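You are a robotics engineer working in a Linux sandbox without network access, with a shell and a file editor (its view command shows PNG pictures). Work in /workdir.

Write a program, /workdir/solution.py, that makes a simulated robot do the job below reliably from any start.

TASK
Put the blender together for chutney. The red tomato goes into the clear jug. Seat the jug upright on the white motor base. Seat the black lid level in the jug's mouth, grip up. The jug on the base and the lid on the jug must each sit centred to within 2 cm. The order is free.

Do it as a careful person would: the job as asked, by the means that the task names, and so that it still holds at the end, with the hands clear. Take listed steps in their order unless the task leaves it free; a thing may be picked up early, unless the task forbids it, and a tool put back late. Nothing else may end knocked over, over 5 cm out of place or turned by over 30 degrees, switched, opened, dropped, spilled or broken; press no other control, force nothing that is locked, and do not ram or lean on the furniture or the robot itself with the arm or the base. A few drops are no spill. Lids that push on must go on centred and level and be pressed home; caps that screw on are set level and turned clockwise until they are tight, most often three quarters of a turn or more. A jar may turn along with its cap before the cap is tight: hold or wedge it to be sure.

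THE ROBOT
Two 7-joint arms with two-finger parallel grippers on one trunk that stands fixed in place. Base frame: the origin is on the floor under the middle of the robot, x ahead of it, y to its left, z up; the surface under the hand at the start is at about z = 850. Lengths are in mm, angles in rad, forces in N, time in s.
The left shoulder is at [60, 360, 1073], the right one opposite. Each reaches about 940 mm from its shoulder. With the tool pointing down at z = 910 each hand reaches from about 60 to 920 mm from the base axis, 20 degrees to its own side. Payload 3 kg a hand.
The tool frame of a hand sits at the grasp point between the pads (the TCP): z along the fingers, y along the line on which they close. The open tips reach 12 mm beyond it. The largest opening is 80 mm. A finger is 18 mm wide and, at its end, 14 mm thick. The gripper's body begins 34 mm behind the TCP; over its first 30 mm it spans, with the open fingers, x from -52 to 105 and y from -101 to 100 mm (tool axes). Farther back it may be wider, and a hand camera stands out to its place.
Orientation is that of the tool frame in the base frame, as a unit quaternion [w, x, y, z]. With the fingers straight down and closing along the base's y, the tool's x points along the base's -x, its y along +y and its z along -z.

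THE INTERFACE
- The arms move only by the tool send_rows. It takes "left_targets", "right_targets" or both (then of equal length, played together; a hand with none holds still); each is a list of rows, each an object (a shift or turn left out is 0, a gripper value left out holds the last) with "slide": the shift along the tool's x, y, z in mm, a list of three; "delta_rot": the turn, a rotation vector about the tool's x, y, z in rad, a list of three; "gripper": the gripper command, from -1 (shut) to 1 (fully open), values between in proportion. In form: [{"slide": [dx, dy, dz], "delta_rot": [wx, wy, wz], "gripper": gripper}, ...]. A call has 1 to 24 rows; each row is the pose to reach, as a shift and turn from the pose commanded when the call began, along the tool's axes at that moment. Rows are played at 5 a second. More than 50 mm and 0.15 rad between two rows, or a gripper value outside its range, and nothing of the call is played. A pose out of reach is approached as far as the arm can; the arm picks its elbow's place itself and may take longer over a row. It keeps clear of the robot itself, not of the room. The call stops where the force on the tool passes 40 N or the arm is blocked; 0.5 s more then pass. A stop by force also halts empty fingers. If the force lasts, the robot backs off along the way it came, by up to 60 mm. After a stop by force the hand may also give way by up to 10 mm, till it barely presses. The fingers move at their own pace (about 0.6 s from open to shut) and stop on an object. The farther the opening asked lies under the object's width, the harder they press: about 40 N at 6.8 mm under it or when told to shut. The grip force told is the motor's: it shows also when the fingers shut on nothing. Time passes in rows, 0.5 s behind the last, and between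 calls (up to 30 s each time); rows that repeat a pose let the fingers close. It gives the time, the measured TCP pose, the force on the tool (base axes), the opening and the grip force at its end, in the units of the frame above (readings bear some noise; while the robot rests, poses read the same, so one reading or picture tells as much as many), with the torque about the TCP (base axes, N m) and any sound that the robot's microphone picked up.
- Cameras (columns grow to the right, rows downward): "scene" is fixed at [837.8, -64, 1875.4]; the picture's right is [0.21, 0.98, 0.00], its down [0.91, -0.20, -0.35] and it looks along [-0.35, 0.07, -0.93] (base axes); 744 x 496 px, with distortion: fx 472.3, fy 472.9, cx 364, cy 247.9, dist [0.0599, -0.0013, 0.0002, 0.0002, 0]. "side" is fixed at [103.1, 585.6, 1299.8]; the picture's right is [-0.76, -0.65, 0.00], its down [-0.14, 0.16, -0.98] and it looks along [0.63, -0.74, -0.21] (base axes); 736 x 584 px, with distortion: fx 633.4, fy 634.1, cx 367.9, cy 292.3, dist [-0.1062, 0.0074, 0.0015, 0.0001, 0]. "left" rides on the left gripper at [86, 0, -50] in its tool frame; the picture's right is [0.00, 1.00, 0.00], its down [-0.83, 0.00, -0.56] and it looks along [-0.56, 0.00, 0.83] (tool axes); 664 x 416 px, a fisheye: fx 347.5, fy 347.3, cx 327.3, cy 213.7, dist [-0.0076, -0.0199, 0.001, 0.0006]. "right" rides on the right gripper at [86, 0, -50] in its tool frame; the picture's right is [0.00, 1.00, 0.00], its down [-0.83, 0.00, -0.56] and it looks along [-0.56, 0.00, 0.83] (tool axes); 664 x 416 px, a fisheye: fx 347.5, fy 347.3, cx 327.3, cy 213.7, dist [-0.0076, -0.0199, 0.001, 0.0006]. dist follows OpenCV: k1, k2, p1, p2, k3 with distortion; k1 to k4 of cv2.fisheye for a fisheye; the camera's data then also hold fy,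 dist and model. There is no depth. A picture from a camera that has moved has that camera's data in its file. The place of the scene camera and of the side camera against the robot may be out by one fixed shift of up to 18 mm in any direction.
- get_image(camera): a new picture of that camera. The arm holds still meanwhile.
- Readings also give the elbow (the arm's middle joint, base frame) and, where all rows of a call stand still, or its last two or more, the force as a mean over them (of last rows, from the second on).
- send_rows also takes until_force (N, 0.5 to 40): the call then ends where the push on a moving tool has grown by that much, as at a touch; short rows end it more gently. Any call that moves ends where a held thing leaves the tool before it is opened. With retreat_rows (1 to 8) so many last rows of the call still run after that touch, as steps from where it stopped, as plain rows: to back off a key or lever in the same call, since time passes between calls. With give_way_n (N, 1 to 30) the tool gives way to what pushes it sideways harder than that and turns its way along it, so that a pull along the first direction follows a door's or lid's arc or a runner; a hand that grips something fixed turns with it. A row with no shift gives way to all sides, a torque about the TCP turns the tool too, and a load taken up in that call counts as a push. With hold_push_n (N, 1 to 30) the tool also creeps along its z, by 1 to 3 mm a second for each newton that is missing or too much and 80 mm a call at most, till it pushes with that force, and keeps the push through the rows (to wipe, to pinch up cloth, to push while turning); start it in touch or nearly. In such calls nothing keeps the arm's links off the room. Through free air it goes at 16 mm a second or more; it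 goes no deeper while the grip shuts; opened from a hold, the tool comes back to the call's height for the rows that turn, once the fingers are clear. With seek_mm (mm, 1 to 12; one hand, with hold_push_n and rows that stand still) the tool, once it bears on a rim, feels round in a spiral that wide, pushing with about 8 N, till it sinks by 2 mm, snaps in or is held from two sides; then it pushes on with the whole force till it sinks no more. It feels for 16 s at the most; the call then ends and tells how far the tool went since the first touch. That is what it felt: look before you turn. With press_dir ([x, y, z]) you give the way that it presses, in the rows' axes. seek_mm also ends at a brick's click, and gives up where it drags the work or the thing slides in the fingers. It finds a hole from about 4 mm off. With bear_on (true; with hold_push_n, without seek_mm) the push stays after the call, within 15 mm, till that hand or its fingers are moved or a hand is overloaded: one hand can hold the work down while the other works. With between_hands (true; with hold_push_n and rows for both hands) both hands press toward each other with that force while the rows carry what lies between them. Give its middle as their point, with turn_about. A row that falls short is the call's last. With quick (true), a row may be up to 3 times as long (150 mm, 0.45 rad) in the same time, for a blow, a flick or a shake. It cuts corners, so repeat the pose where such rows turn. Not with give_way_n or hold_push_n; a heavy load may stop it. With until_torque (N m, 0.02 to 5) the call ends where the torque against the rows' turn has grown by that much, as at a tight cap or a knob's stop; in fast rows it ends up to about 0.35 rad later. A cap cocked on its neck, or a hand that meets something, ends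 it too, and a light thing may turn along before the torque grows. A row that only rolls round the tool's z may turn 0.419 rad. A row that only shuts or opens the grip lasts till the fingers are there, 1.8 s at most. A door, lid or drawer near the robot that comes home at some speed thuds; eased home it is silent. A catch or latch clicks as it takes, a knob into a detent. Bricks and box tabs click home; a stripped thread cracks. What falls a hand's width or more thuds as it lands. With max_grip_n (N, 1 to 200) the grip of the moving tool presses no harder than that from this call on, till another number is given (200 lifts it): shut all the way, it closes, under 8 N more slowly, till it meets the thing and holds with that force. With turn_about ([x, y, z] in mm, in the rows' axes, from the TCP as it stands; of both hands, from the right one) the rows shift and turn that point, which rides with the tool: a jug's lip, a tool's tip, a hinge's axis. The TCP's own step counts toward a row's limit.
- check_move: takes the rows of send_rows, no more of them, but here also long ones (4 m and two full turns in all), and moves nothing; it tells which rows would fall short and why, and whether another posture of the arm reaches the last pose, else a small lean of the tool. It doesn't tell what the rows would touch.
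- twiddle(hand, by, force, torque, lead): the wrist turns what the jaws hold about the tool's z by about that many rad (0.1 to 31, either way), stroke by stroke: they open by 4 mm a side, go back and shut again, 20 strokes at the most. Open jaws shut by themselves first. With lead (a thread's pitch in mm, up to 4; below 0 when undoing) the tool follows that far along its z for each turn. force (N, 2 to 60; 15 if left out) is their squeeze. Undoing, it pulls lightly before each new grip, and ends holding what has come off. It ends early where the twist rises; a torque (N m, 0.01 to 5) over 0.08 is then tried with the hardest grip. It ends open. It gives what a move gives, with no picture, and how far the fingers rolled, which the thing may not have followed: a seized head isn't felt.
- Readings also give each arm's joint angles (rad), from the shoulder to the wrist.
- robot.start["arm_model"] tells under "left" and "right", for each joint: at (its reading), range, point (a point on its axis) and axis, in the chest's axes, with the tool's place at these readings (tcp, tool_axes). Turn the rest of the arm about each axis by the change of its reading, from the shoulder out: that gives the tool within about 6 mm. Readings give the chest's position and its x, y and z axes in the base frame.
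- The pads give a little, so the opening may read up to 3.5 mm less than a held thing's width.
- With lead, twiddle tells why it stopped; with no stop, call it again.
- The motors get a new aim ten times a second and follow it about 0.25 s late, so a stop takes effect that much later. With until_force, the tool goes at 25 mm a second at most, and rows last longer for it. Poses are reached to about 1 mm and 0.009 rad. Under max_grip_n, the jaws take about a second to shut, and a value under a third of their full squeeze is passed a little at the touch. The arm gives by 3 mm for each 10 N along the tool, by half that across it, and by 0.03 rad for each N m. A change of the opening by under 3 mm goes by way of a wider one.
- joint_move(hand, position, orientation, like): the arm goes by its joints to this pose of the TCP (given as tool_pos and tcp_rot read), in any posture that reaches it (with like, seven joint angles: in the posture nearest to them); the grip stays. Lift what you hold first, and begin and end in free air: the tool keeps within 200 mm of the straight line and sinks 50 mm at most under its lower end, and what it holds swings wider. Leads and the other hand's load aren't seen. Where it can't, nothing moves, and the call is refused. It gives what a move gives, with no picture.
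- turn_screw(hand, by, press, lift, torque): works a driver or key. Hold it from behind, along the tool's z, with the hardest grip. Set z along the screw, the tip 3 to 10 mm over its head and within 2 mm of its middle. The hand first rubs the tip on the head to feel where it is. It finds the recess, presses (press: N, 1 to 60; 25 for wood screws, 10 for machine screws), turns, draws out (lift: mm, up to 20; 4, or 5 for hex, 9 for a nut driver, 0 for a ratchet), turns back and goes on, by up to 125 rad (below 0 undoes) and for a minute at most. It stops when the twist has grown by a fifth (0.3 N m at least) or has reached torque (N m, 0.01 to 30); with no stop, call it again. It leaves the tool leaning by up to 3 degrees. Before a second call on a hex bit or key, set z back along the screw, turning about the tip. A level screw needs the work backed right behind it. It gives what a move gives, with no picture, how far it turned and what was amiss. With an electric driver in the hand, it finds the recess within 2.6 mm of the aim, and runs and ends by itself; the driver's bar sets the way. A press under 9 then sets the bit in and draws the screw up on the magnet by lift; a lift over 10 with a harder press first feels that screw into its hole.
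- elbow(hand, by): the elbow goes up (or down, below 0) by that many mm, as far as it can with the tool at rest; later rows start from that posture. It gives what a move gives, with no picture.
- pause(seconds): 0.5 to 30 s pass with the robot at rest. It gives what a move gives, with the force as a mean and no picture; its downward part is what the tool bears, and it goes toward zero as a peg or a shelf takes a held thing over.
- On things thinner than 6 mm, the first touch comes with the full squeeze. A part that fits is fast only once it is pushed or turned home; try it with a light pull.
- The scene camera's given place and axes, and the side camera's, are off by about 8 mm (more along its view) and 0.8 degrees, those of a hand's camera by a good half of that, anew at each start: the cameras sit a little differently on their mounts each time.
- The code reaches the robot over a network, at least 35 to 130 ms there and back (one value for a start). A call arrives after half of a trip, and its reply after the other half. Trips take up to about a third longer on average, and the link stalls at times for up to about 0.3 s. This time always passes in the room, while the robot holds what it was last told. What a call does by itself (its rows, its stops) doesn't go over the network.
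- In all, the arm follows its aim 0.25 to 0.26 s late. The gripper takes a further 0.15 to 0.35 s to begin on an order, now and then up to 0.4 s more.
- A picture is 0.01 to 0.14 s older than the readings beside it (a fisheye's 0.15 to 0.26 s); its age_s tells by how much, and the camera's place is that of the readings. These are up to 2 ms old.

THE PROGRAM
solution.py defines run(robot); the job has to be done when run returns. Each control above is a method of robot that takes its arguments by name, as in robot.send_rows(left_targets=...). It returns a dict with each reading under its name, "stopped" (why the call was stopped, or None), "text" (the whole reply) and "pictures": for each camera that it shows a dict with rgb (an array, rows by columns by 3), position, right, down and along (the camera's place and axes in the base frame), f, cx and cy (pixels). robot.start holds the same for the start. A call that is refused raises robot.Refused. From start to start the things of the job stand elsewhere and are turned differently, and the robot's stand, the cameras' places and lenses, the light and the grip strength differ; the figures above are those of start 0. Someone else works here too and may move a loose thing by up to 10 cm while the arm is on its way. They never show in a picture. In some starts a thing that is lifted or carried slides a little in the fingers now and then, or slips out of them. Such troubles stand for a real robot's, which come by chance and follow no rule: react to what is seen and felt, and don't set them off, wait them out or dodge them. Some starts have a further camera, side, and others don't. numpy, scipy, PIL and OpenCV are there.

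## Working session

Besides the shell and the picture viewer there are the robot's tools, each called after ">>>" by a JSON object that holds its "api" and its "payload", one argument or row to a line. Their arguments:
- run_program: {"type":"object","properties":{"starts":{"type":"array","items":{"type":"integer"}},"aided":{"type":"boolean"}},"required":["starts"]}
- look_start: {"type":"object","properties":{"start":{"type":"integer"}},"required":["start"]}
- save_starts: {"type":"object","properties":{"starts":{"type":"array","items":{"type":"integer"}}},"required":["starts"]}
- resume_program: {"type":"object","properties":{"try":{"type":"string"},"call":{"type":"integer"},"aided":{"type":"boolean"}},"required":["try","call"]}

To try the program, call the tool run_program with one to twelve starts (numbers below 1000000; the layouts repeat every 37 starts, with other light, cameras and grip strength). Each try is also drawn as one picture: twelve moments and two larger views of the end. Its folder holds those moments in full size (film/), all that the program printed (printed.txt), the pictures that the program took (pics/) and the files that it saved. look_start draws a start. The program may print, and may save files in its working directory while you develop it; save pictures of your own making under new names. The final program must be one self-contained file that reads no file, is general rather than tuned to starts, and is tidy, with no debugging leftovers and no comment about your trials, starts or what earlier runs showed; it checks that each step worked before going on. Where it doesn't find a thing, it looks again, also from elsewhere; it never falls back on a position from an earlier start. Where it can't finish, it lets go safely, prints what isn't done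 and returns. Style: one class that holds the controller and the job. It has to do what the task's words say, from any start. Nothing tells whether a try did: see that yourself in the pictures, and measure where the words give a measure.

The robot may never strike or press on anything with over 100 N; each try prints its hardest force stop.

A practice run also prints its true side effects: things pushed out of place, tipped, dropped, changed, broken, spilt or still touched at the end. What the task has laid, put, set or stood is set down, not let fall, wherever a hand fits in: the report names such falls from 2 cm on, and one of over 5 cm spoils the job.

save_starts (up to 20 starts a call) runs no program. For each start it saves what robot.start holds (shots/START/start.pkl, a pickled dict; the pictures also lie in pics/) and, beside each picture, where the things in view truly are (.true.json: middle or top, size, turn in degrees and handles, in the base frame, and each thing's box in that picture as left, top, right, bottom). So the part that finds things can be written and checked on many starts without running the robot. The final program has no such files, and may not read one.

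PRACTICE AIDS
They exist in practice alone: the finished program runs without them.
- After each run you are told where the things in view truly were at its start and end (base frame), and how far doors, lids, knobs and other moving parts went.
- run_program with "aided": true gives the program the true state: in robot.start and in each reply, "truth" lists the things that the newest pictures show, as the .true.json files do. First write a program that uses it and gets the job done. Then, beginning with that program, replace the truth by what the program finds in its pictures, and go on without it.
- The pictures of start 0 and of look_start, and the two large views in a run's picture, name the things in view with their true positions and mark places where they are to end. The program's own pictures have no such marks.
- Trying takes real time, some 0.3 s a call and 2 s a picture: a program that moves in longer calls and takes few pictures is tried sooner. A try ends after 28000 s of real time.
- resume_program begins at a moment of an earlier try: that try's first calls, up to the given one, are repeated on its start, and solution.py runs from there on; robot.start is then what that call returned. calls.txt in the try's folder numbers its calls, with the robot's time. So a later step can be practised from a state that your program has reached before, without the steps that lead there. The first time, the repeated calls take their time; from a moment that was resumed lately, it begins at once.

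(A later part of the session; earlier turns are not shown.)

```bash
cd /workdir; cat dev/proto.py
```

```text
    # ---- routes
    def tomato_plan(self):
        tom, jug = self.things["tomato"]["at"] + TOMATO_MIDDLE * Z, self.things["jug"]["at"]
        rim = jug[2] + JUG_HEIGHT
        best=None
        for lean0, lean1 in ((0,0),(20,0),(-20,0),(20,20),(-20,-20),(32,32)):
            yaw, change = grid(np.arange(0, 360, 15) * DEG, np.arange(-90, 91, 30) * DEG)
            grasp = make_pose(tom, yaw, lean0*DEG)
            over = make_pose([jug[0], jug[1], rim + 55], yaw + change, lean1*DEG)
            routes = np.stack([at_height(grasp, rim + 75), grasp, at_height(grasp, rim + 55), over, at_height(over, rim+20)], 1)
            c = self.columns(["tomato"])
            p = self.plan(HANDS, routes, 0.15*np.abs(change) + (abs(lean0)+abs(lean1))/25, [c]*4)
            if p and (best is None or p['cost']<best['cost']): best=p
            if best and best['cost']<1.5: break
        return best

    def jug_plan(self, leans=(0, 15, 25, 35, 42, 49, 55)):
        jug, base = self.things["jug"], self.things["base"]["at"]
        best=None
        for lean in np.array(leans)*DEG:
            bias=(lean/(28*DEG))**2
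            if best and best['cost']<bias: break
            yaw, side, change = grid(np.arange(0, 360, 15) * DEG, [-1, 1], np.arange(-120, 121, 15) * DEG)
            ok = np.abs(wrap(yaw + side*np.pi/2 - jug["handle"])) > 35*DEG
            yaw, side, change = yaw[ok], side[ok], change[ok]
            depth = min(18, 34*np.cos(lean) - 16*np.sin(lean) - 4)
            def hold(foot, yaw): return make_pose(foot + WALL_RADIUS*heading(yaw + side*np.pi/2) + (JUG_HEIGHT-depth)*Z, yaw, lean, -side*WALL_TAPER)
            grasp, seat = hold(jug["at"], yaw), hold(base + BASE_HEIGHT*Z, yaw+change)
            over = shifted(seat, 30*Z)
            routes = np.stack([shifted(grasp, 110*Z), grasp, at_height(grasp, over[:,2:3]), over, seat], 1)
            ring=np.c_[44*heading(np.arange(8)*np.pi/4)+9*Z,np.full(8,9.)]
            sph=np.vstack([ring,[[0,0,85,64],[0,0,150,70],[108,0,100,13],[108,0,165,13]]])
            world=jug["at"]+sph[:,:3]@turn(Z,jug["handle"]).T
            loads=np.concatenate([(world-grasp[:,None,:3])@tool_axes(grasp), np.broadcast_to(sph[:,3:],(len(yaw),len(sph),1))],-1)
            c=self.columns(["jug","tomato"]); c2=self.columns(["jug","tomato","base"])
            p=self.plan(HANDS,routes,bias+0.15*np.abs(change),[c,c2,c,c2],loads,(1,2,3))
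            if p and (best is None or p['cost']<best['cost']): best=p; best['side']=side[p['index']]
        return best

    def lid_plan(self, leans=(0, 15, 25, 35, 42, 49, 55, 62)):
        lid, jug = self.things["lid"]["at"], self.things["jug"]["at"]
        best=None
        for lean in np.array(leans)*DEG:
            bias=(lean/(32*DEG))**2
            if best and best['cost']<bias: break
            yaw, change = grid(np.arange(0, 360, 15) * DEG, np.arange(-135, 136, 15) * DEG)
            up = LID_TOP + 12*np.cos(lean)+9*np.sin(lean)+1.5
            back = 0.5*(12*np.sin(lean)-9*np.cos(lean))*(lean>0.3)
            def hold(foot,yaw): return make_pose(foot+up*Z-back*heading(yaw),yaw,lean)
            grasp, seat = hold(lid,yaw), hold(jug+(JUG_HEIGHT-LID_PLUG)*Z,yaw+change)
            over=shifted(seat,(LID_PLUG+18)*Z)
            routes=np.stack([at_height(grasp,1130),grasp,at_height(grasp,over[:,2:3]),over,seat],1)
            sph=np.c_[60*heading(np.arange(12)*np.pi/6)+13*Z,np.full(12,13.)]
            loads=np.concatenate([(lid+sph[:,:3]-grasp[:,None,:3])@tool_axes(grasp), np.broadcast_to(sph[:,3:],(len(yaw),len(sph),1))],-1)
            c=self.columns(["lid","tomato"]); c2=self.columns(["lid","tomato","jug"])
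            p=self.plan(HANDS,routes,bias+0.15*np.abs(change),[c,c,c2,c2],loads,(2,))
            if p and (best is None or p['cost']<best['cost']): best=p
        return best

    def see(self, *cams):
        for cam in cams:
            rep=self.call('get_image',camera=cam); self.absorb(rep.get('truth',[]))
            self.pics.append(dict(cam=cam,pic=rep['pictures'][cam],truth=dict(self.T),fresh=[t['name']+('_top' if 'top' in t else '') for t in rep.get('truth',[])],tag=self.tag,read={k:v for k,v in self.reading.items() if k not in('pictures','truth','text','arm_model')}))
    def absorb(self,truth):
        for t in truth: self.T[t['name']+('_top' if 'top' in t else '')]=t
        T=self.T; th=self.things
        th['tomato']=dict(at=np.array(T['tomato']['centre'])-26*Z)
        a,b=np.array(T['blender jug_top']['top']),np.array(T["blender jug's rim_top"]['top']); u=(b-a)/np.linalg.norm(b-a)
        th['jug']=dict(at=a-22*u,up=u,handle=T['blender jug']['yaw']*DEG)
        th['lid']=dict(at=np.array(T['blender lid']['centre'])-19*Z)
        th['base']=dict(at=np.array(T["blender's base_top"]['top'])-150*Z)
        if 'kettle' in T:
            k=T['kettle']; a=k['yaw']*DEG; c=np.array(k['handles'][0])-108*heading(a); c[2]=850; th['kettle']=dict(at=c,handle=a)
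    def st(self,h,tag):
        self.tag=tag
        l=self.reading; p=self.pose(h); print(tag,'t',l['clock'],p[:3].round(1),(p[3:]/DEG).round(1),'F',l[h+'_contact_force'],'T',l[h+'_ft_torque'],'op',l[h+'_opening'],'J',self.joints(h).round(2),(l['stopped'] or '')[:70],l.get('heard',''))
    def show(self,n):
        if n=='jug': j=self.things['jug']; print('   jug',j['at'].round(1),(j['up'][:2]/DEG).round(1),round(j['handle']/DEG))
        else: t=self.T['blender lid']; print('   lid',t['centre'],t['tilt'],t['foot_top_z'])
    def tell(self,p):
        print('plan',p['hand'],round(p['cost'],2),(p['route'][1,3:]/DEG).round(),(p['route'][-1,3:]/DEG).round(),p['joints'].round(2),p['last'].round(2))
    def park(self,h):
        pose=make_pose(self.shoulder(h)*[1,.9,0]+[340,0,1320],np.pi); q=follow(self.arms[h],self.seeds(h,pose[None],0),pose[None,:3],tool_axes(pose[None]),15)[0]; self.swing(h,pose,q)
    def do_tomato(self):
        p=self.tomato_plan(); self.tell(p); h=p['hand']; r=p['route']
        if h=='right': self.park('left')
        a=self.things['tomato']['at'].copy(); b=self.things['jug']['at'].copy(); self.swing(h,r[0],p['joints']); self.see(h); self.move(h,shifted(r[1],70*Z)); self.see(h); d=self.things['tomato']['at']-a
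        if np.abs(d).max()>4 or np.abs(self.things['jug']['at']-b).max()>4: print('MOVED',d,self.things['jug']['at']-b); self.move(h,r[0]); return self.do_tomato()
        self.feel(h,r[1],5,5); self.grip(h,0,15); self.st(h,'tomato')
        self.move(h,r[2]); self.see(h); self.move(h,r[3]); self.see(h); self.move(h,r[4]); self.feel(h,at_height(r[4],1015),3); self.st(h,'mouth'); self.move(h,shifted(self.pose(h),2*Z)); self.grip(h,80); self.move(h,shifted(r[3],20*Z)); self.see(h); self.park(h); self.see(h)
    def do_jug(self):
        p=self.jug_plan(); self.tell(p); h=p['hand']; r=p['route']
        a=self.things['jug']['at'].copy(); self.swing(h,r[0],p['joints']); self.grip(h,46); self.see(h); self.move(h,shifted(r[1],35*Z)); self.see(h); d=self.things['jug']['at']-a
        if np.abs(d).max()>4: print('MOVED jug',d); self.move(h,r[0]); return self.do_jug()
        self.feel(h,r[1],5,4); self.st(h,'rim'); self.grip(h,0); self.st(h,'shut'); self.see('scene'); self.show('jug')
        self.move(h,shifted(r[1],20*Z),8); print('weight',self.push(h)); self.st(h,'lifted'); self.see(h); self.show('jug')
        self.move(h,r[2],25); self.see(h); self.show('jug'); self.move(h,r[3],25); self.st(h,'over'); self.see(h,'scene'); self.show('jug')
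        for k in range(2):
            j=self.things['jug']; tcp,ax=self.frame(h); fix=Rotation.from_rotvec(np.cross(j['up'],Z)).as_matrix()
            goal=pose_of(self.things['base']['at']+(BASE_HEIGHT+12)*Z+fix@(tcp-j['at']),fix@ax)
            self.move(h,goal,10); self.st(h,'aligned'); self.see(h); self.show('jug')
        self.feel(h,shifted(goal,-30*Z),4,2); self.st(h,'touch'); self.bear_down(h,2); self.st(h,'borne'); self.see(h); self.show('jug'); self.grip(h,40); self.move(h,shifted(self.pose(h),45*Z),12); self.st(h,'clear'); self.see(h,'scene'); self.show('jug'); print(self.things['base']); self.grip(h,80)
        q=self.pose(h); self.move(h,at_height(shifted(q,(self.shoulder(h)-q[:3])*0.2),1290)); self.see(h)
    def do_lid(self):
        p=self.lid_plan(); self.tell(p); h=p['hand']; r=p['route']
        a=self.things['lid']['at'].copy(); self.swing(h,r[0],p['joints']); self.see(h); self.move(h,shifted(r[1],70*Z)); self.see(h); d=self.things['lid']['at']-a
        if np.abs(d).max()>4: print('MOVED lid',d); self.move(h,r[0]); return self.do_lid()
        self.move(h,shifted(r[1],22*Z)); self.feel(h,shifted(r[1],-6*Z),3,2); self.st(h,'lid top'); print('planned',r[1,2]); self.move(h,shifted(self.pose(h),1*Z)); self.see(h); self.grip(h,0); self.st(h,'shut')
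        self.move(h,r[2]); self.see(h); self.show('lid'); self.move(h,r[3]); self.st(h,'over'); self.see(h,'scene'); self.show('lid')
        off=self.things['jug']['at']-self.things['lid']['at']; off[2]=0; print('off',off)
        self.move(h,shifted(self.pose(h),off),10); self.feel(h,shifted(self.pose(h),-40*Z),3,2); self.st(h,'touch'); self.see(h); self.show('lid'); self.bear_down(h,10); self.st(h,'pressed'); self.see(h); self.show('lid'); self.show('jug')
        self.move(h,shifted(self.pose(h),2*Z)); self.grip(h,80); self.move(h,shifted(self.pose(h),35*Z),12); self.see(h); q=self.pose(h); self.move(h,at_height(shifted(q,(self.shoulder(h)-q[:3])*0.2),1300)); self.see(h,'scene'); self.show('lid'); self.show('jug')

import pickle,time
def begin(robot):
    np.set_printoptions(suppress=True,linewidth=200)
    j=BlenderJob(robot); j.T={}; j.pics=[]; j.tag='start'; j.absorb(robot.start['truth']); j.see('left','right','scene'); print(list(j.things)); return j
```

```bash
cd /workdir; cat dev/data.py dev/shots.py dev/t11.py dev/t12.py dev/t8.py dev/t9.py dev/pv.py dev/mont.py dev/offplan.py; ls runs; ls runs/015_start2; cat runs/015_start2/calls.txt | head -30
```

```text
from scipy.optimize import least_squares
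import pickle,numpy as np,cv2,sys,glob
exec(open('/workdir/dev/p1_head.py').read()+open('/workdir/dev/p2_geo.py').read()+open('/workdir/dev/p3_vis.py').read())
np.set_printoptions(suppress=True,linewidth=200,precision=2)
def toolframe(r,h):
    w,x,y,z=r[h+'_tcp_rot']; return np.array(r[h+'_tool_pos'],float),Rotation.from_quat([x,y,z,w]).as_matrix()
def fingers(r,h):
    p,a=toolframe(r,h); o=r[h+'_opening']/2
    s=np.array([[0,sd*(o+y),z,rad] for sd in(-1,1) for y,z,rad in((7,4,14),(9,-8,14),(14,-20,14),(24,-30,16),(34,-40,18))])
    return p+s[:,:3]@a.T,s[:,3]
def true_things(T):
    th={}
    th['tomato']=(np.array(T['tomato']['centre'])-26*Z,np.eye(3))
    a,b=np.array(T['blender jug_top']['top']),np.array(T["blender jug's rim_top"]['top']); u=(b-a)/np.linalg.norm(b-a)
    th['jug']=(a-22*u,Rotation.from_rotvec(np.cross(Z,u)).as_matrix()@turn(Z,T['blender jug']['yaw']*DEG))
    th['lid']=(np.array(T['blender lid']['centre'])-19*Z,np.eye(3))
    if "blender's base_top" in T: th['base']=(np.array(T["blender's base_top"]['top'])-150*Z,np.eye(3))
    return th
def load(run):
    P=pickle.load(open(f'/workdir/runs/{run}/pics.pkl','rb'))
    for p in P:
        c=p['cam']; p['view']=make_view(c,p['pic'],np.column_stack(fingers(p['read'],c)) if c in HANDS else np.zeros((0,4))); p['th']=true_things(p['truth'])
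    return P
def mount(view,m):
    eye,ax=view['given']; view['axes']=ax@Rotation.from_rotvec(m[3:]).as_matrix().T; view['eye']=eye-view['axes']@m[:3]
def draw(im,view,looks,foot,axes=np.eye(3),k=1,col=(0,255,255),off=(0,0)):
    for layer,c,kind,prof in looks:
        pts,_,_=outline(kind,prof,(view['eye']-foot)@axes,48); u,v=project(view,foot+pts@axes.T)
        for a,b in zip(u,v): cv2.circle(im,(int(((a-off[0]+.5)*k-.5)*8),int(((b-off[1]+.5)*k-.5)*8)),8,col,-1,cv2.LINE_AA,3)
def crop(p,foot,size,out=400,g=0.7):
    v=p['view']; u,w=project(v,foot); s=int(size*v['f']/np.linalg.norm(foot-v['eye'])); x0,y0=int(u)-s,int(w)-s
    im=cv2.warpAffine(p['pic']['rgb'][...,::-1].copy(),np.float32([[1,0,-x0],[0,1,-y0]]),(2*s,2*s))
    im=cv2.resize((255*(im/255.)**g).astype(np.uint8),(out,out),interpolation=cv2.INTER_CUBIC); return im,out/(2*s),(x0,y0)
def sheet(ims,cols,name='/workdir/viz/m.png'):
    ims=list(ims)
    while len(ims)%cols: ims.append(ims[0]*0)
    cv2.imwrite(name,np.vstack([np.hstack(ims[k:k+cols]) for k in range(0,len(ims),cols)]))
from data import *
exec(open('/workdir/dev/p4_ctl.py').read()+open('/workdir/dev/p5_see.py').read())
from tr import truth
class R: pass
IDS=list(range(54))+[55,64,71,73,108,145]
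def shot(i):
    s=pickle.load(open(f'/workdir/shots/{i}/start.pkl','rb')); r=R(); r.start=s; j=BlenderJob(r)
    views=[j.view_of(c,p) for c,p in s['pictures'].items()]
    T=truth(i); th={k:v[0] for k,v in true_things(T).items()}; th['handle']=T['blender jug']['yaw']
    for k in (i%37,i%37+37,i):
        if k in IDS:
            U=truth(k)
            if 'blender plug' in U:
                p=U['blender plug']; Rz=turn(Z,(p['yaw']+90)*DEG); c=np.array(p['centre'],float); c[2]=850
                th['kettle']=c+Rz@[-138,455,0]; th['timer']=c+Rz@[-168,700,0]
            elif 'kettle lid' in U and 'kettle' not in th: th['kettle']=np.array(U['kettle lid']['centre'])*[1,1,0]+850*Z
    return views,th,j
from shots import *
import time,multiprocessing as mp
def work(i):
    views,th,j=shot(i); out={}; t=time.time()
    if len(sys.argv)>1: views=[v for v in views if v['camera']!='side']
    for n in THINGS: foot,sure=j.find(n,views); out[n]=[sure,j.debug]
    for n in THINGS:
        if n in j.things: a=j.things[n]['axes']; out[n]+=[j.things[n]['at'],np.arctan2(a[1,0],a[0,0])/DEG]
    return i,out,th,time.time()-t
if __name__=='__main__':
    cv2.setNumThreads(1)
    with mp.Pool(2) as p: res=p.map(work,IDS,1)
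    pickle.dump(res,open('/tmp/res.pkl','wb'))
from data import *
res=pickle.load(open('/tmp/res.pkl','rb')); print('time',np.mean([r[3] for r in res]))
for n in THINGS:
    e=[]; sec=[]; first=[]
    for i,out,th,_ in res:
        o=out[n]; ev=sorted([g[0] for g in o[1]]); 
        if not o[0]: print('  miss',n,i,th.get(n),[g for g in o[1] if g[0]>0]); continue
        first.append(ev[-1]); sec.append(ev[-2])
        if n in th:
            d=np.linalg.norm(o[2]-th[n]); e.append(d)
            if d>10: print('  off',n,i,(o[2]-th[n]).round(),[g for g in o[1] if g[0]>0])
        if n in HANDLES:
            a=wrap((o[3]-th['handle']+(90 if n=='kettle' else 0))*DEG)/DEG
            if abs(a)>5: print('  yaw',n,i,a)
    print(n,'err',np.percentile(e,[50,90,100]),'best',np.percentile(first,[0,10,50]),'second',np.percentile(sec,[50,90,100]))
from data import *
exec(open('looks.py').read())
import time
M=pickle.load(open('mounts.pkl','rb'))
INNER=('dark',.25,'inside',[(49.3,26.6),(50.2,4.5)])
def ang(a,b): return (Rotation.from_matrix(a@b.T).as_rotvec()/DEG)
for r in ['015_start%d'%k for k in (1,2,3,4,5,18)]:
    P=load(r); print(r)
    h='right'; tp,ta=toolframe(P[11]['read'],h); f0,a0=P[10]['th']['jug']; rel=((f0-tp)@ta,ta.T@a0)
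    for k in (12,13,14,16,17,18):
        p=P[k]; v=p['view']; mount(v,M[r,h]); tp,ta=toolframe(p['read'],h); foot,ax=tp+ta@rel[0],ta@rel[1]; tf,tx=p['th']['jug']; line=f'  {k} guess {foot-tf}'
        for parts in ([FOOT,GLASS,HANDLES['jug']],[FOOT,INNER,GLASS,HANDLES['jug']]):
            t=time.time(); g=hunt(v,parts,foot,ax,tp,(2,2,4,.08,.08,.08)); f=fit(v,parts,*g,(3,3,3,.02,.02,.02))
            line+=f" | {(f['at']-tf).round(1)} {ang(f['axes'],tx).round(1)} m{f['match']:.2f}"
        print(line,f'{time.time()-t:.2f}s')
from data import *
exec(open('looks.py').read())
M=pickle.load(open('mounts.pkl','rb'))
def ang(a,b): return (np.cross(b[:,2],a[:,2])/DEG)[:2]
for r in ['015_start%d'%k for k in (1,3,5,18)]:
    P=load(r); print(r); h='right'
    for k in (23,24,25,26,28,29,30,31):
        p=P[k]; v=p['view']; mount(v,M[r,h]); tp,ta=toolframe(p['read'],h); tf,tx=p['th']['lid']; parts=OUTLINES['lid']
        g=hunt(v,parts,tf+[3,-3,2],tx,tp,(4,4,3,.03,.03,0)); f=fit(v,parts,*g,(5,5,5,.03,.03,.001)); f2=fit(v,parts,g[0],tx,(5,5,5,.001,.001,.001))
        print(f"  lid {k} {p['tag']:8s} {(f['at']-tf).round(1)} {ang(f['axes'],tx).round(1)} m{f['match']:.2f} sd{np.sqrt(np.diag(f['doubt']))} | {(f2['at']-tf).round(1)} m{f2['match']:.2f} true tilt {p['truth']['blender lid']['tilt']}")
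    for k in (19,20,21,22,23,25,26,27,31,32):
        p=P[k]; v=p['view']
        if p['cam']==h: mount(v,M[r,h])
        tf,tx=p['th']['jug']; parts=[FOOT,GLASS,HANDLES['jug']]; s=4 if p['cam']==h else 14
        g=hunt(v,parts,tf+[3,-3,2],tx,tf,(s,s,s*.7,.05,.05,.08)); f=fit(v,parts,*g,(5,5,5,.03,.03,.03))
        print(f"  jug {k} {p['cam']} {(f['at']-tf).round(1)} {ang(f['axes'],tx).round(1)} rim {(f['at']+205*f['axes'][:,2]-tf-205*tx[:,2]).round(1)} m{f['match']:.2f} sd{np.sqrt(np.diag(f['doubt']))}")
"""pv.py out cols width run:idx ..."""
import sys,pickle,cv2,numpy as np
out,cols,w=sys.argv[1],int(sys.argv[2]),int(sys.argv[3]); r=[]; C={}
for a in sys.argv[4:]:
    run,idx=a.split(':')
    if run not in C: C[run]=pickle.load(open(f'/workdir/runs/{run}/pics.pkl','rb'))
    for k in idx.split(','):
        im=C[run][int(k)]['pic']['rgb'][...,::-1]; im=cv2.resize(im,(w,w*416//664),interpolation=cv2.INTER_AREA if w<664 else cv2.INTER_CUBIC)
        cv2.putText(im,run+':'+k,(4,14),0,0.45,(0,255,255),1); r.append(im)
while len(r)%cols: r.append(r[0]*0)
cv2.imwrite(out,np.vstack([np.hstack(r[k:k+cols]) for k in range(0,len(r),cols)]))
import sys,cv2,numpy as np
out=sys.argv[1]; cols=int(sys.argv[2]); w=int(sys.argv[3])
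ims=[cv2.imread(f) for f in sys.argv[4:]]
h=int(w*ims[0].shape[0]/ims[0].shape[1])
r=[]
for f,im in zip(sys.argv[4:],ims):
    im=cv2.resize(im,(w,h),interpolation=cv2.INTER_AREA if im.shape[1]>w else cv2.INTER_CUBIC); cv2.putText(im,f.split('/')[-1][:-4],(4,16),0,0.5,(0,255,255),1); r.append(im)
while len(r)%cols: r.append(r[0]*0)
cv2.imwrite(out,np.vstack([np.hstack(r[k:k+cols]) for k in range(0,len(r),cols)]))
import sys,pickle,time,json,glob; sys.path.insert(0,'dev'); sys.path.insert(0,'.')
from solution import *
from tr import truth
np.set_printoptions(suppress=True,linewidth=200)
class R: pass
for i in map(int,sys.argv[1:]):
    r=R(); r.start=pickle.load(open(f'shots/{i}/start.pkl','rb')); j=BlenderJob(r); j.T=truth(i); j.absorb([])
    print(i,'base dist',np.linalg.norm((j.things['base']['at']-j.shoulder('right'))[:2]).round())
    for f in (j.tomato_plan,j.jug_plan,j.lid_plan):
        t=time.time(); p=f()
        if p: print('%.1fs'%(time.time()-t),end=' '); j.tell(p)
        else: print('none')
        if f==j.jug_plan and p: j.things['jug']=dict(at=j.things['base']['at']+150*Z,handle=j.things['jug']['handle']+p['route'][-1,3]-p['route'][1,3])
003_start71
005_start0
006_start0
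007_start0
008_start0
009_start0
010_start15
011_start15
012_start15
013_start15
014_start15
015_start1
015_start18
015_start2
015_start3
015_start4
015_start5
calls.txt
film
film.png
log.txt
pics
pics.pkl
printed.txt
solution.py
1 0.1 s get_image
2 0.1 s get_image
3 0.2 s get_image
4 3.3 s joint_move
5 3.4 s get_image
6 6.1 s send_rows
7 6.2 s get_image
8 9.9 s send_rows
9 14.3 s send_rows
10 17.3 s send_rows
11 17.3 s get_image
12 20.1 s send_rows
13 20.1 s get_image
14 21.9 s send_rows
15 26.5 s send_rows
16 28.2 s send_rows
17 29.8 s send_rows
18 32.0 s send_rows
19 32.0 s get_image
20 34.5 s joint_move
21 34.6 s get_image
22 37.9 s joint_move
23 39.5 s send_rows
24 39.5 s get_image
25 41.7 s send_rows
26 41.7 s get_image
27 44.5 s send_rows
28 46.3 s send_rows
29 46.3 s get_image
30 48.5 s send_rows
```

View /workdir/start0/pics/000_scene.png

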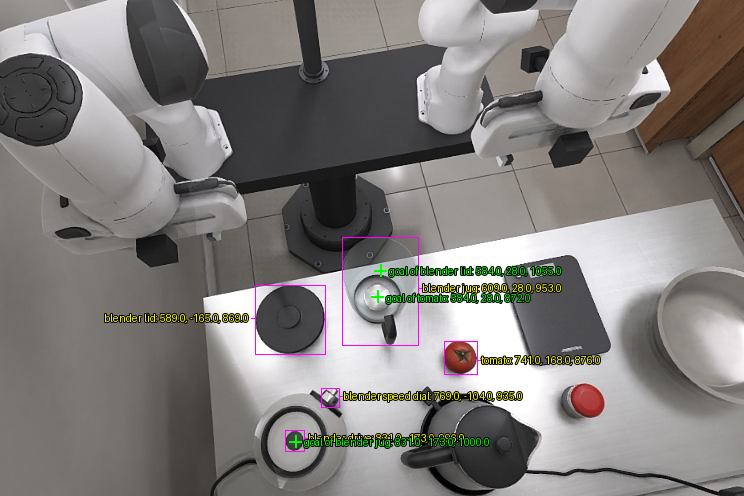

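View /workdir/start0/pics/000_right.png

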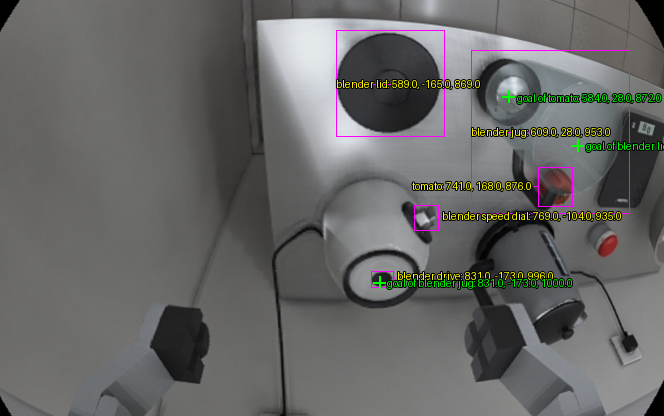

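```bash
cd /workdir/dev; python pv.py ../viz/m.png 4 480 015_start1:6,7,8,9,13,14,17,25 015_start3:6,7,8,9,13,14,17,25 015_start5:6,7,8,9,13,14,17,25; cat ../runs/015_start1/log.txt | cut -c1-220; cat ../runs/015_start2/printed.txt | tail -20
```

```text
['tomato', 'jug', 'lid', 'base']
plan left 5.59 [120. -20.   0.] [120.   0.   0.] [ 0.62  0.55 -0.71  1.33  0.69  1.25 -1.21] [ 1.16  0.31 -0.8   1.76  0.24  1.17 -0.76]
tomato t 14.7 [782.2 233.6 877.3] [119.8 -20.    0. ] F [-0.2, 0.5, 1.9] T [-0.03, 0.01, 0.01] op 61.2 J [ 0.54  0.78 -0.5   1.56  0.89  0.82 -1.46]  
mouth t 27.5 [ 623.5   90.  1021. ] [119.8   0.   -0. ] F [0.3, -0.6, -0.1] T [-0.01, 0.0, 0.0] op 60.8 J [ 1.05  0.34 -0.67  1.83  0.24  1.05 -0.76] stopped in row 21 (left hand): the force on the tool changed by as muc
plan right 1.7 [330.  35.   2.] [330.  35.   2.] [ 0.08  0.25  0.78  1.72 -0.83  1.2  -1.47] [-0.23  0.65  0.57  1.1  -0.79  1.05 -2.18]
rim t 46.6 [ 586.6   31.8 1040.2] [-30.   35.1   2.7] F [0.4, -0.6, 0.0] T [-0.02, -0.02, 0.0] op 46.0 J [ 0.14  0.34  0.69  1.86 -0.97  1.04 -1.29]  
shut t 48.4 [ 586.5   32.2 1040.1] [-30.  35.   3.] F [-0.3, 0.4, 0.6] T [0.12, -0.13, 0.04] op 2.9 J [ 0.14  0.34  0.69  1.86 -0.97  1.03 -1.28]  
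   jug [622.  88. 850.] [0. 0.] -4
weight -8.3
lifted t 52.6 [ 586.5   34.  1059.6] [-30.1  35.2   2.2] F [0.2, 0.4, -8.3] T [-0.45, 0.38, 0.0] op 3.1 J [ 0.14  0.33  0.7   1.83 -0.94  1.07 -1.33]  
   jug [619.6  84.4 868. ] [0.9 1.6] -5
   jug [ 621.8   85.5 1028. ] [0.6 1.3] -4
over t 61.9 [ 868.8 -302.6 1220.7] [-30.   35.    2.5] F [0.2, 0.9, -9.0] T [-0.43, 0.4, -0.04] op 3.1 J [-0.18  0.65  0.54  1.   -0.76  1.12 -2.23]  
   jug [ 902.8 -250.4 1029. ] [0.6 0.9] -4
aligned t 64.1 [ 867.8 -301.6 1202.9] [-29.7  34.7   3.4] F [-0.1, 0.2, -8.1] T [-0.46, 0.36, 0.01] op 3.1 J [-0.21  0.63  0.55  1.08 -0.75  1.06 -2.21]  
   jug [ 900.8 -247.1 1012. ] [0.6 0.3] -4
aligned t 66.1 [ 867.7 -298.7 1201.1] [-29.8  35.1   4.3] F [-0.2, -0.5, -8.1] T [-0.47, 0.4, 0.02] op 3.1 J [-0.22  0.62  0.55  1.1  -0.75  1.03 -2.19]  
   jug [ 904.1 -241.9 1011. ] [-0.3 -0.3] -4
touch t 68.6 [ 866.7 -300.9 1190.1] [-29.8  35.4   4.3] F [0.5, -1.2, -4.8] T [-0.5, 0.27, -0.03] op 3.1 J [-0.22  0.61  0.54  1.15 -0.76  1.   -2.17] stopped in row 9 (right hand): the force on the tool changed by as mu
borne t 76.1 [ 866.8 -300.6 1190. ] [-29.7  35.3   4.2] F [-0.5, -1.6, 0.8] T [-0.48, 0.38, 0.01] op 3.1 J [-0.22  0.61  0.54  1.15 -0.76  1.   -2.17]  
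   jug [ 903.1 -245.  1000. ] [-0.3  0. ] -4
clear t 82.1 [ 869.  -299.5 1231.6] [-29.9  35.2   3.7] F [-0.1, 0.3, 0.0] T [0.02, -0.01, 0.02] op 40.2 J [-0.17  0.65  0.54  0.98 -0.74  1.12 -2.24]  
   jug [ 903. -244. 1000.] [0. 0.] -4
{'at': array([ 903., -245.,  850.])}
plan right 2.44 [ 0. 49.  0.] [ 0. 49.  0.] [ 0.1  -0.01  0.04  2.22 -0.89  0.13 -2.17] [ 0.19  0.59 -0.07  1.16 -0.15  0.55 -2.9 ]
lid top t 97.5 [ 680.8 -228.2  889.8] [ 0.  48.9 -0. ] F [-0.6, -0.1, 0.3] T [0.05, 0.01, -0.01] op 80.0 J [-0.39  0.5   0.56  2.07 -2.31  0.36 -0.92] stopped in row 14 (right hand): the force on the tool changed by as m
planned 891.165094569891
shut t 101.1 [ 680.6 -228.3  891. ] [-0.  48.9 -0.1] F [-0.4, -0.2, -0.6] T [0.03, -0.01, 0.03] op 50.5 J [-0.39  0.5   0.56  2.07 -2.31  0.35 -0.92]  
   lid [683.0, -226.0, 1244.0] 0 [1225.0, 1264.0]
over t 108.1 [ 903.5 -242.  1262.7] [ 0.1 48.9 -0. ] F [-0.1, -0.9, -0.1] T [0.01, -0.03, -0.01] op 50.5 J [-0.11  0.65  0.43  1.02 -0.55  0.7  -2.75]  
   lid [906.0, -242.0, 1241.0] 0 [1222.0, 1261.0]
off [-3. -2.  0.]
touch t 114.2 [ 899.  -246.2 1233.7] [ 0.2 48.9 -0.1] F [-0.2, 0.3, 0.2] T [0.01, -0.01, 0.03] op 50.5 J [-0.14  0.61  0.42  1.15 -0.56  0.61 -2.71] stopped in row 17 (right hand): the force on the tool changed by as mu 
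   lid [901.0, -246.0, 1212.0] 0 [1193.0, 1232.0]
pressed t 130.3 [ 898.3 -245.7 1233.8] [ 0.2 49.3 -0.1] F [2.7, 1.0, 9.0] T [-0.13, 0.04, 0.03] op 50.5 J [-0.14  0.61  0.42  1.16 -0.57  0.59 -2.7 ]  
   lid [901.0, -246.0, 1212.0] 0 [1193.0, 1232.0]
   jug [ 903. -245. 1000.] [0. 0.] -4
   lid [901.0, -246.0, 1212.0] 0 [1193.0, 1232.0]
   jug [ 903. -245. 1000.] [0. 0.] -4
```

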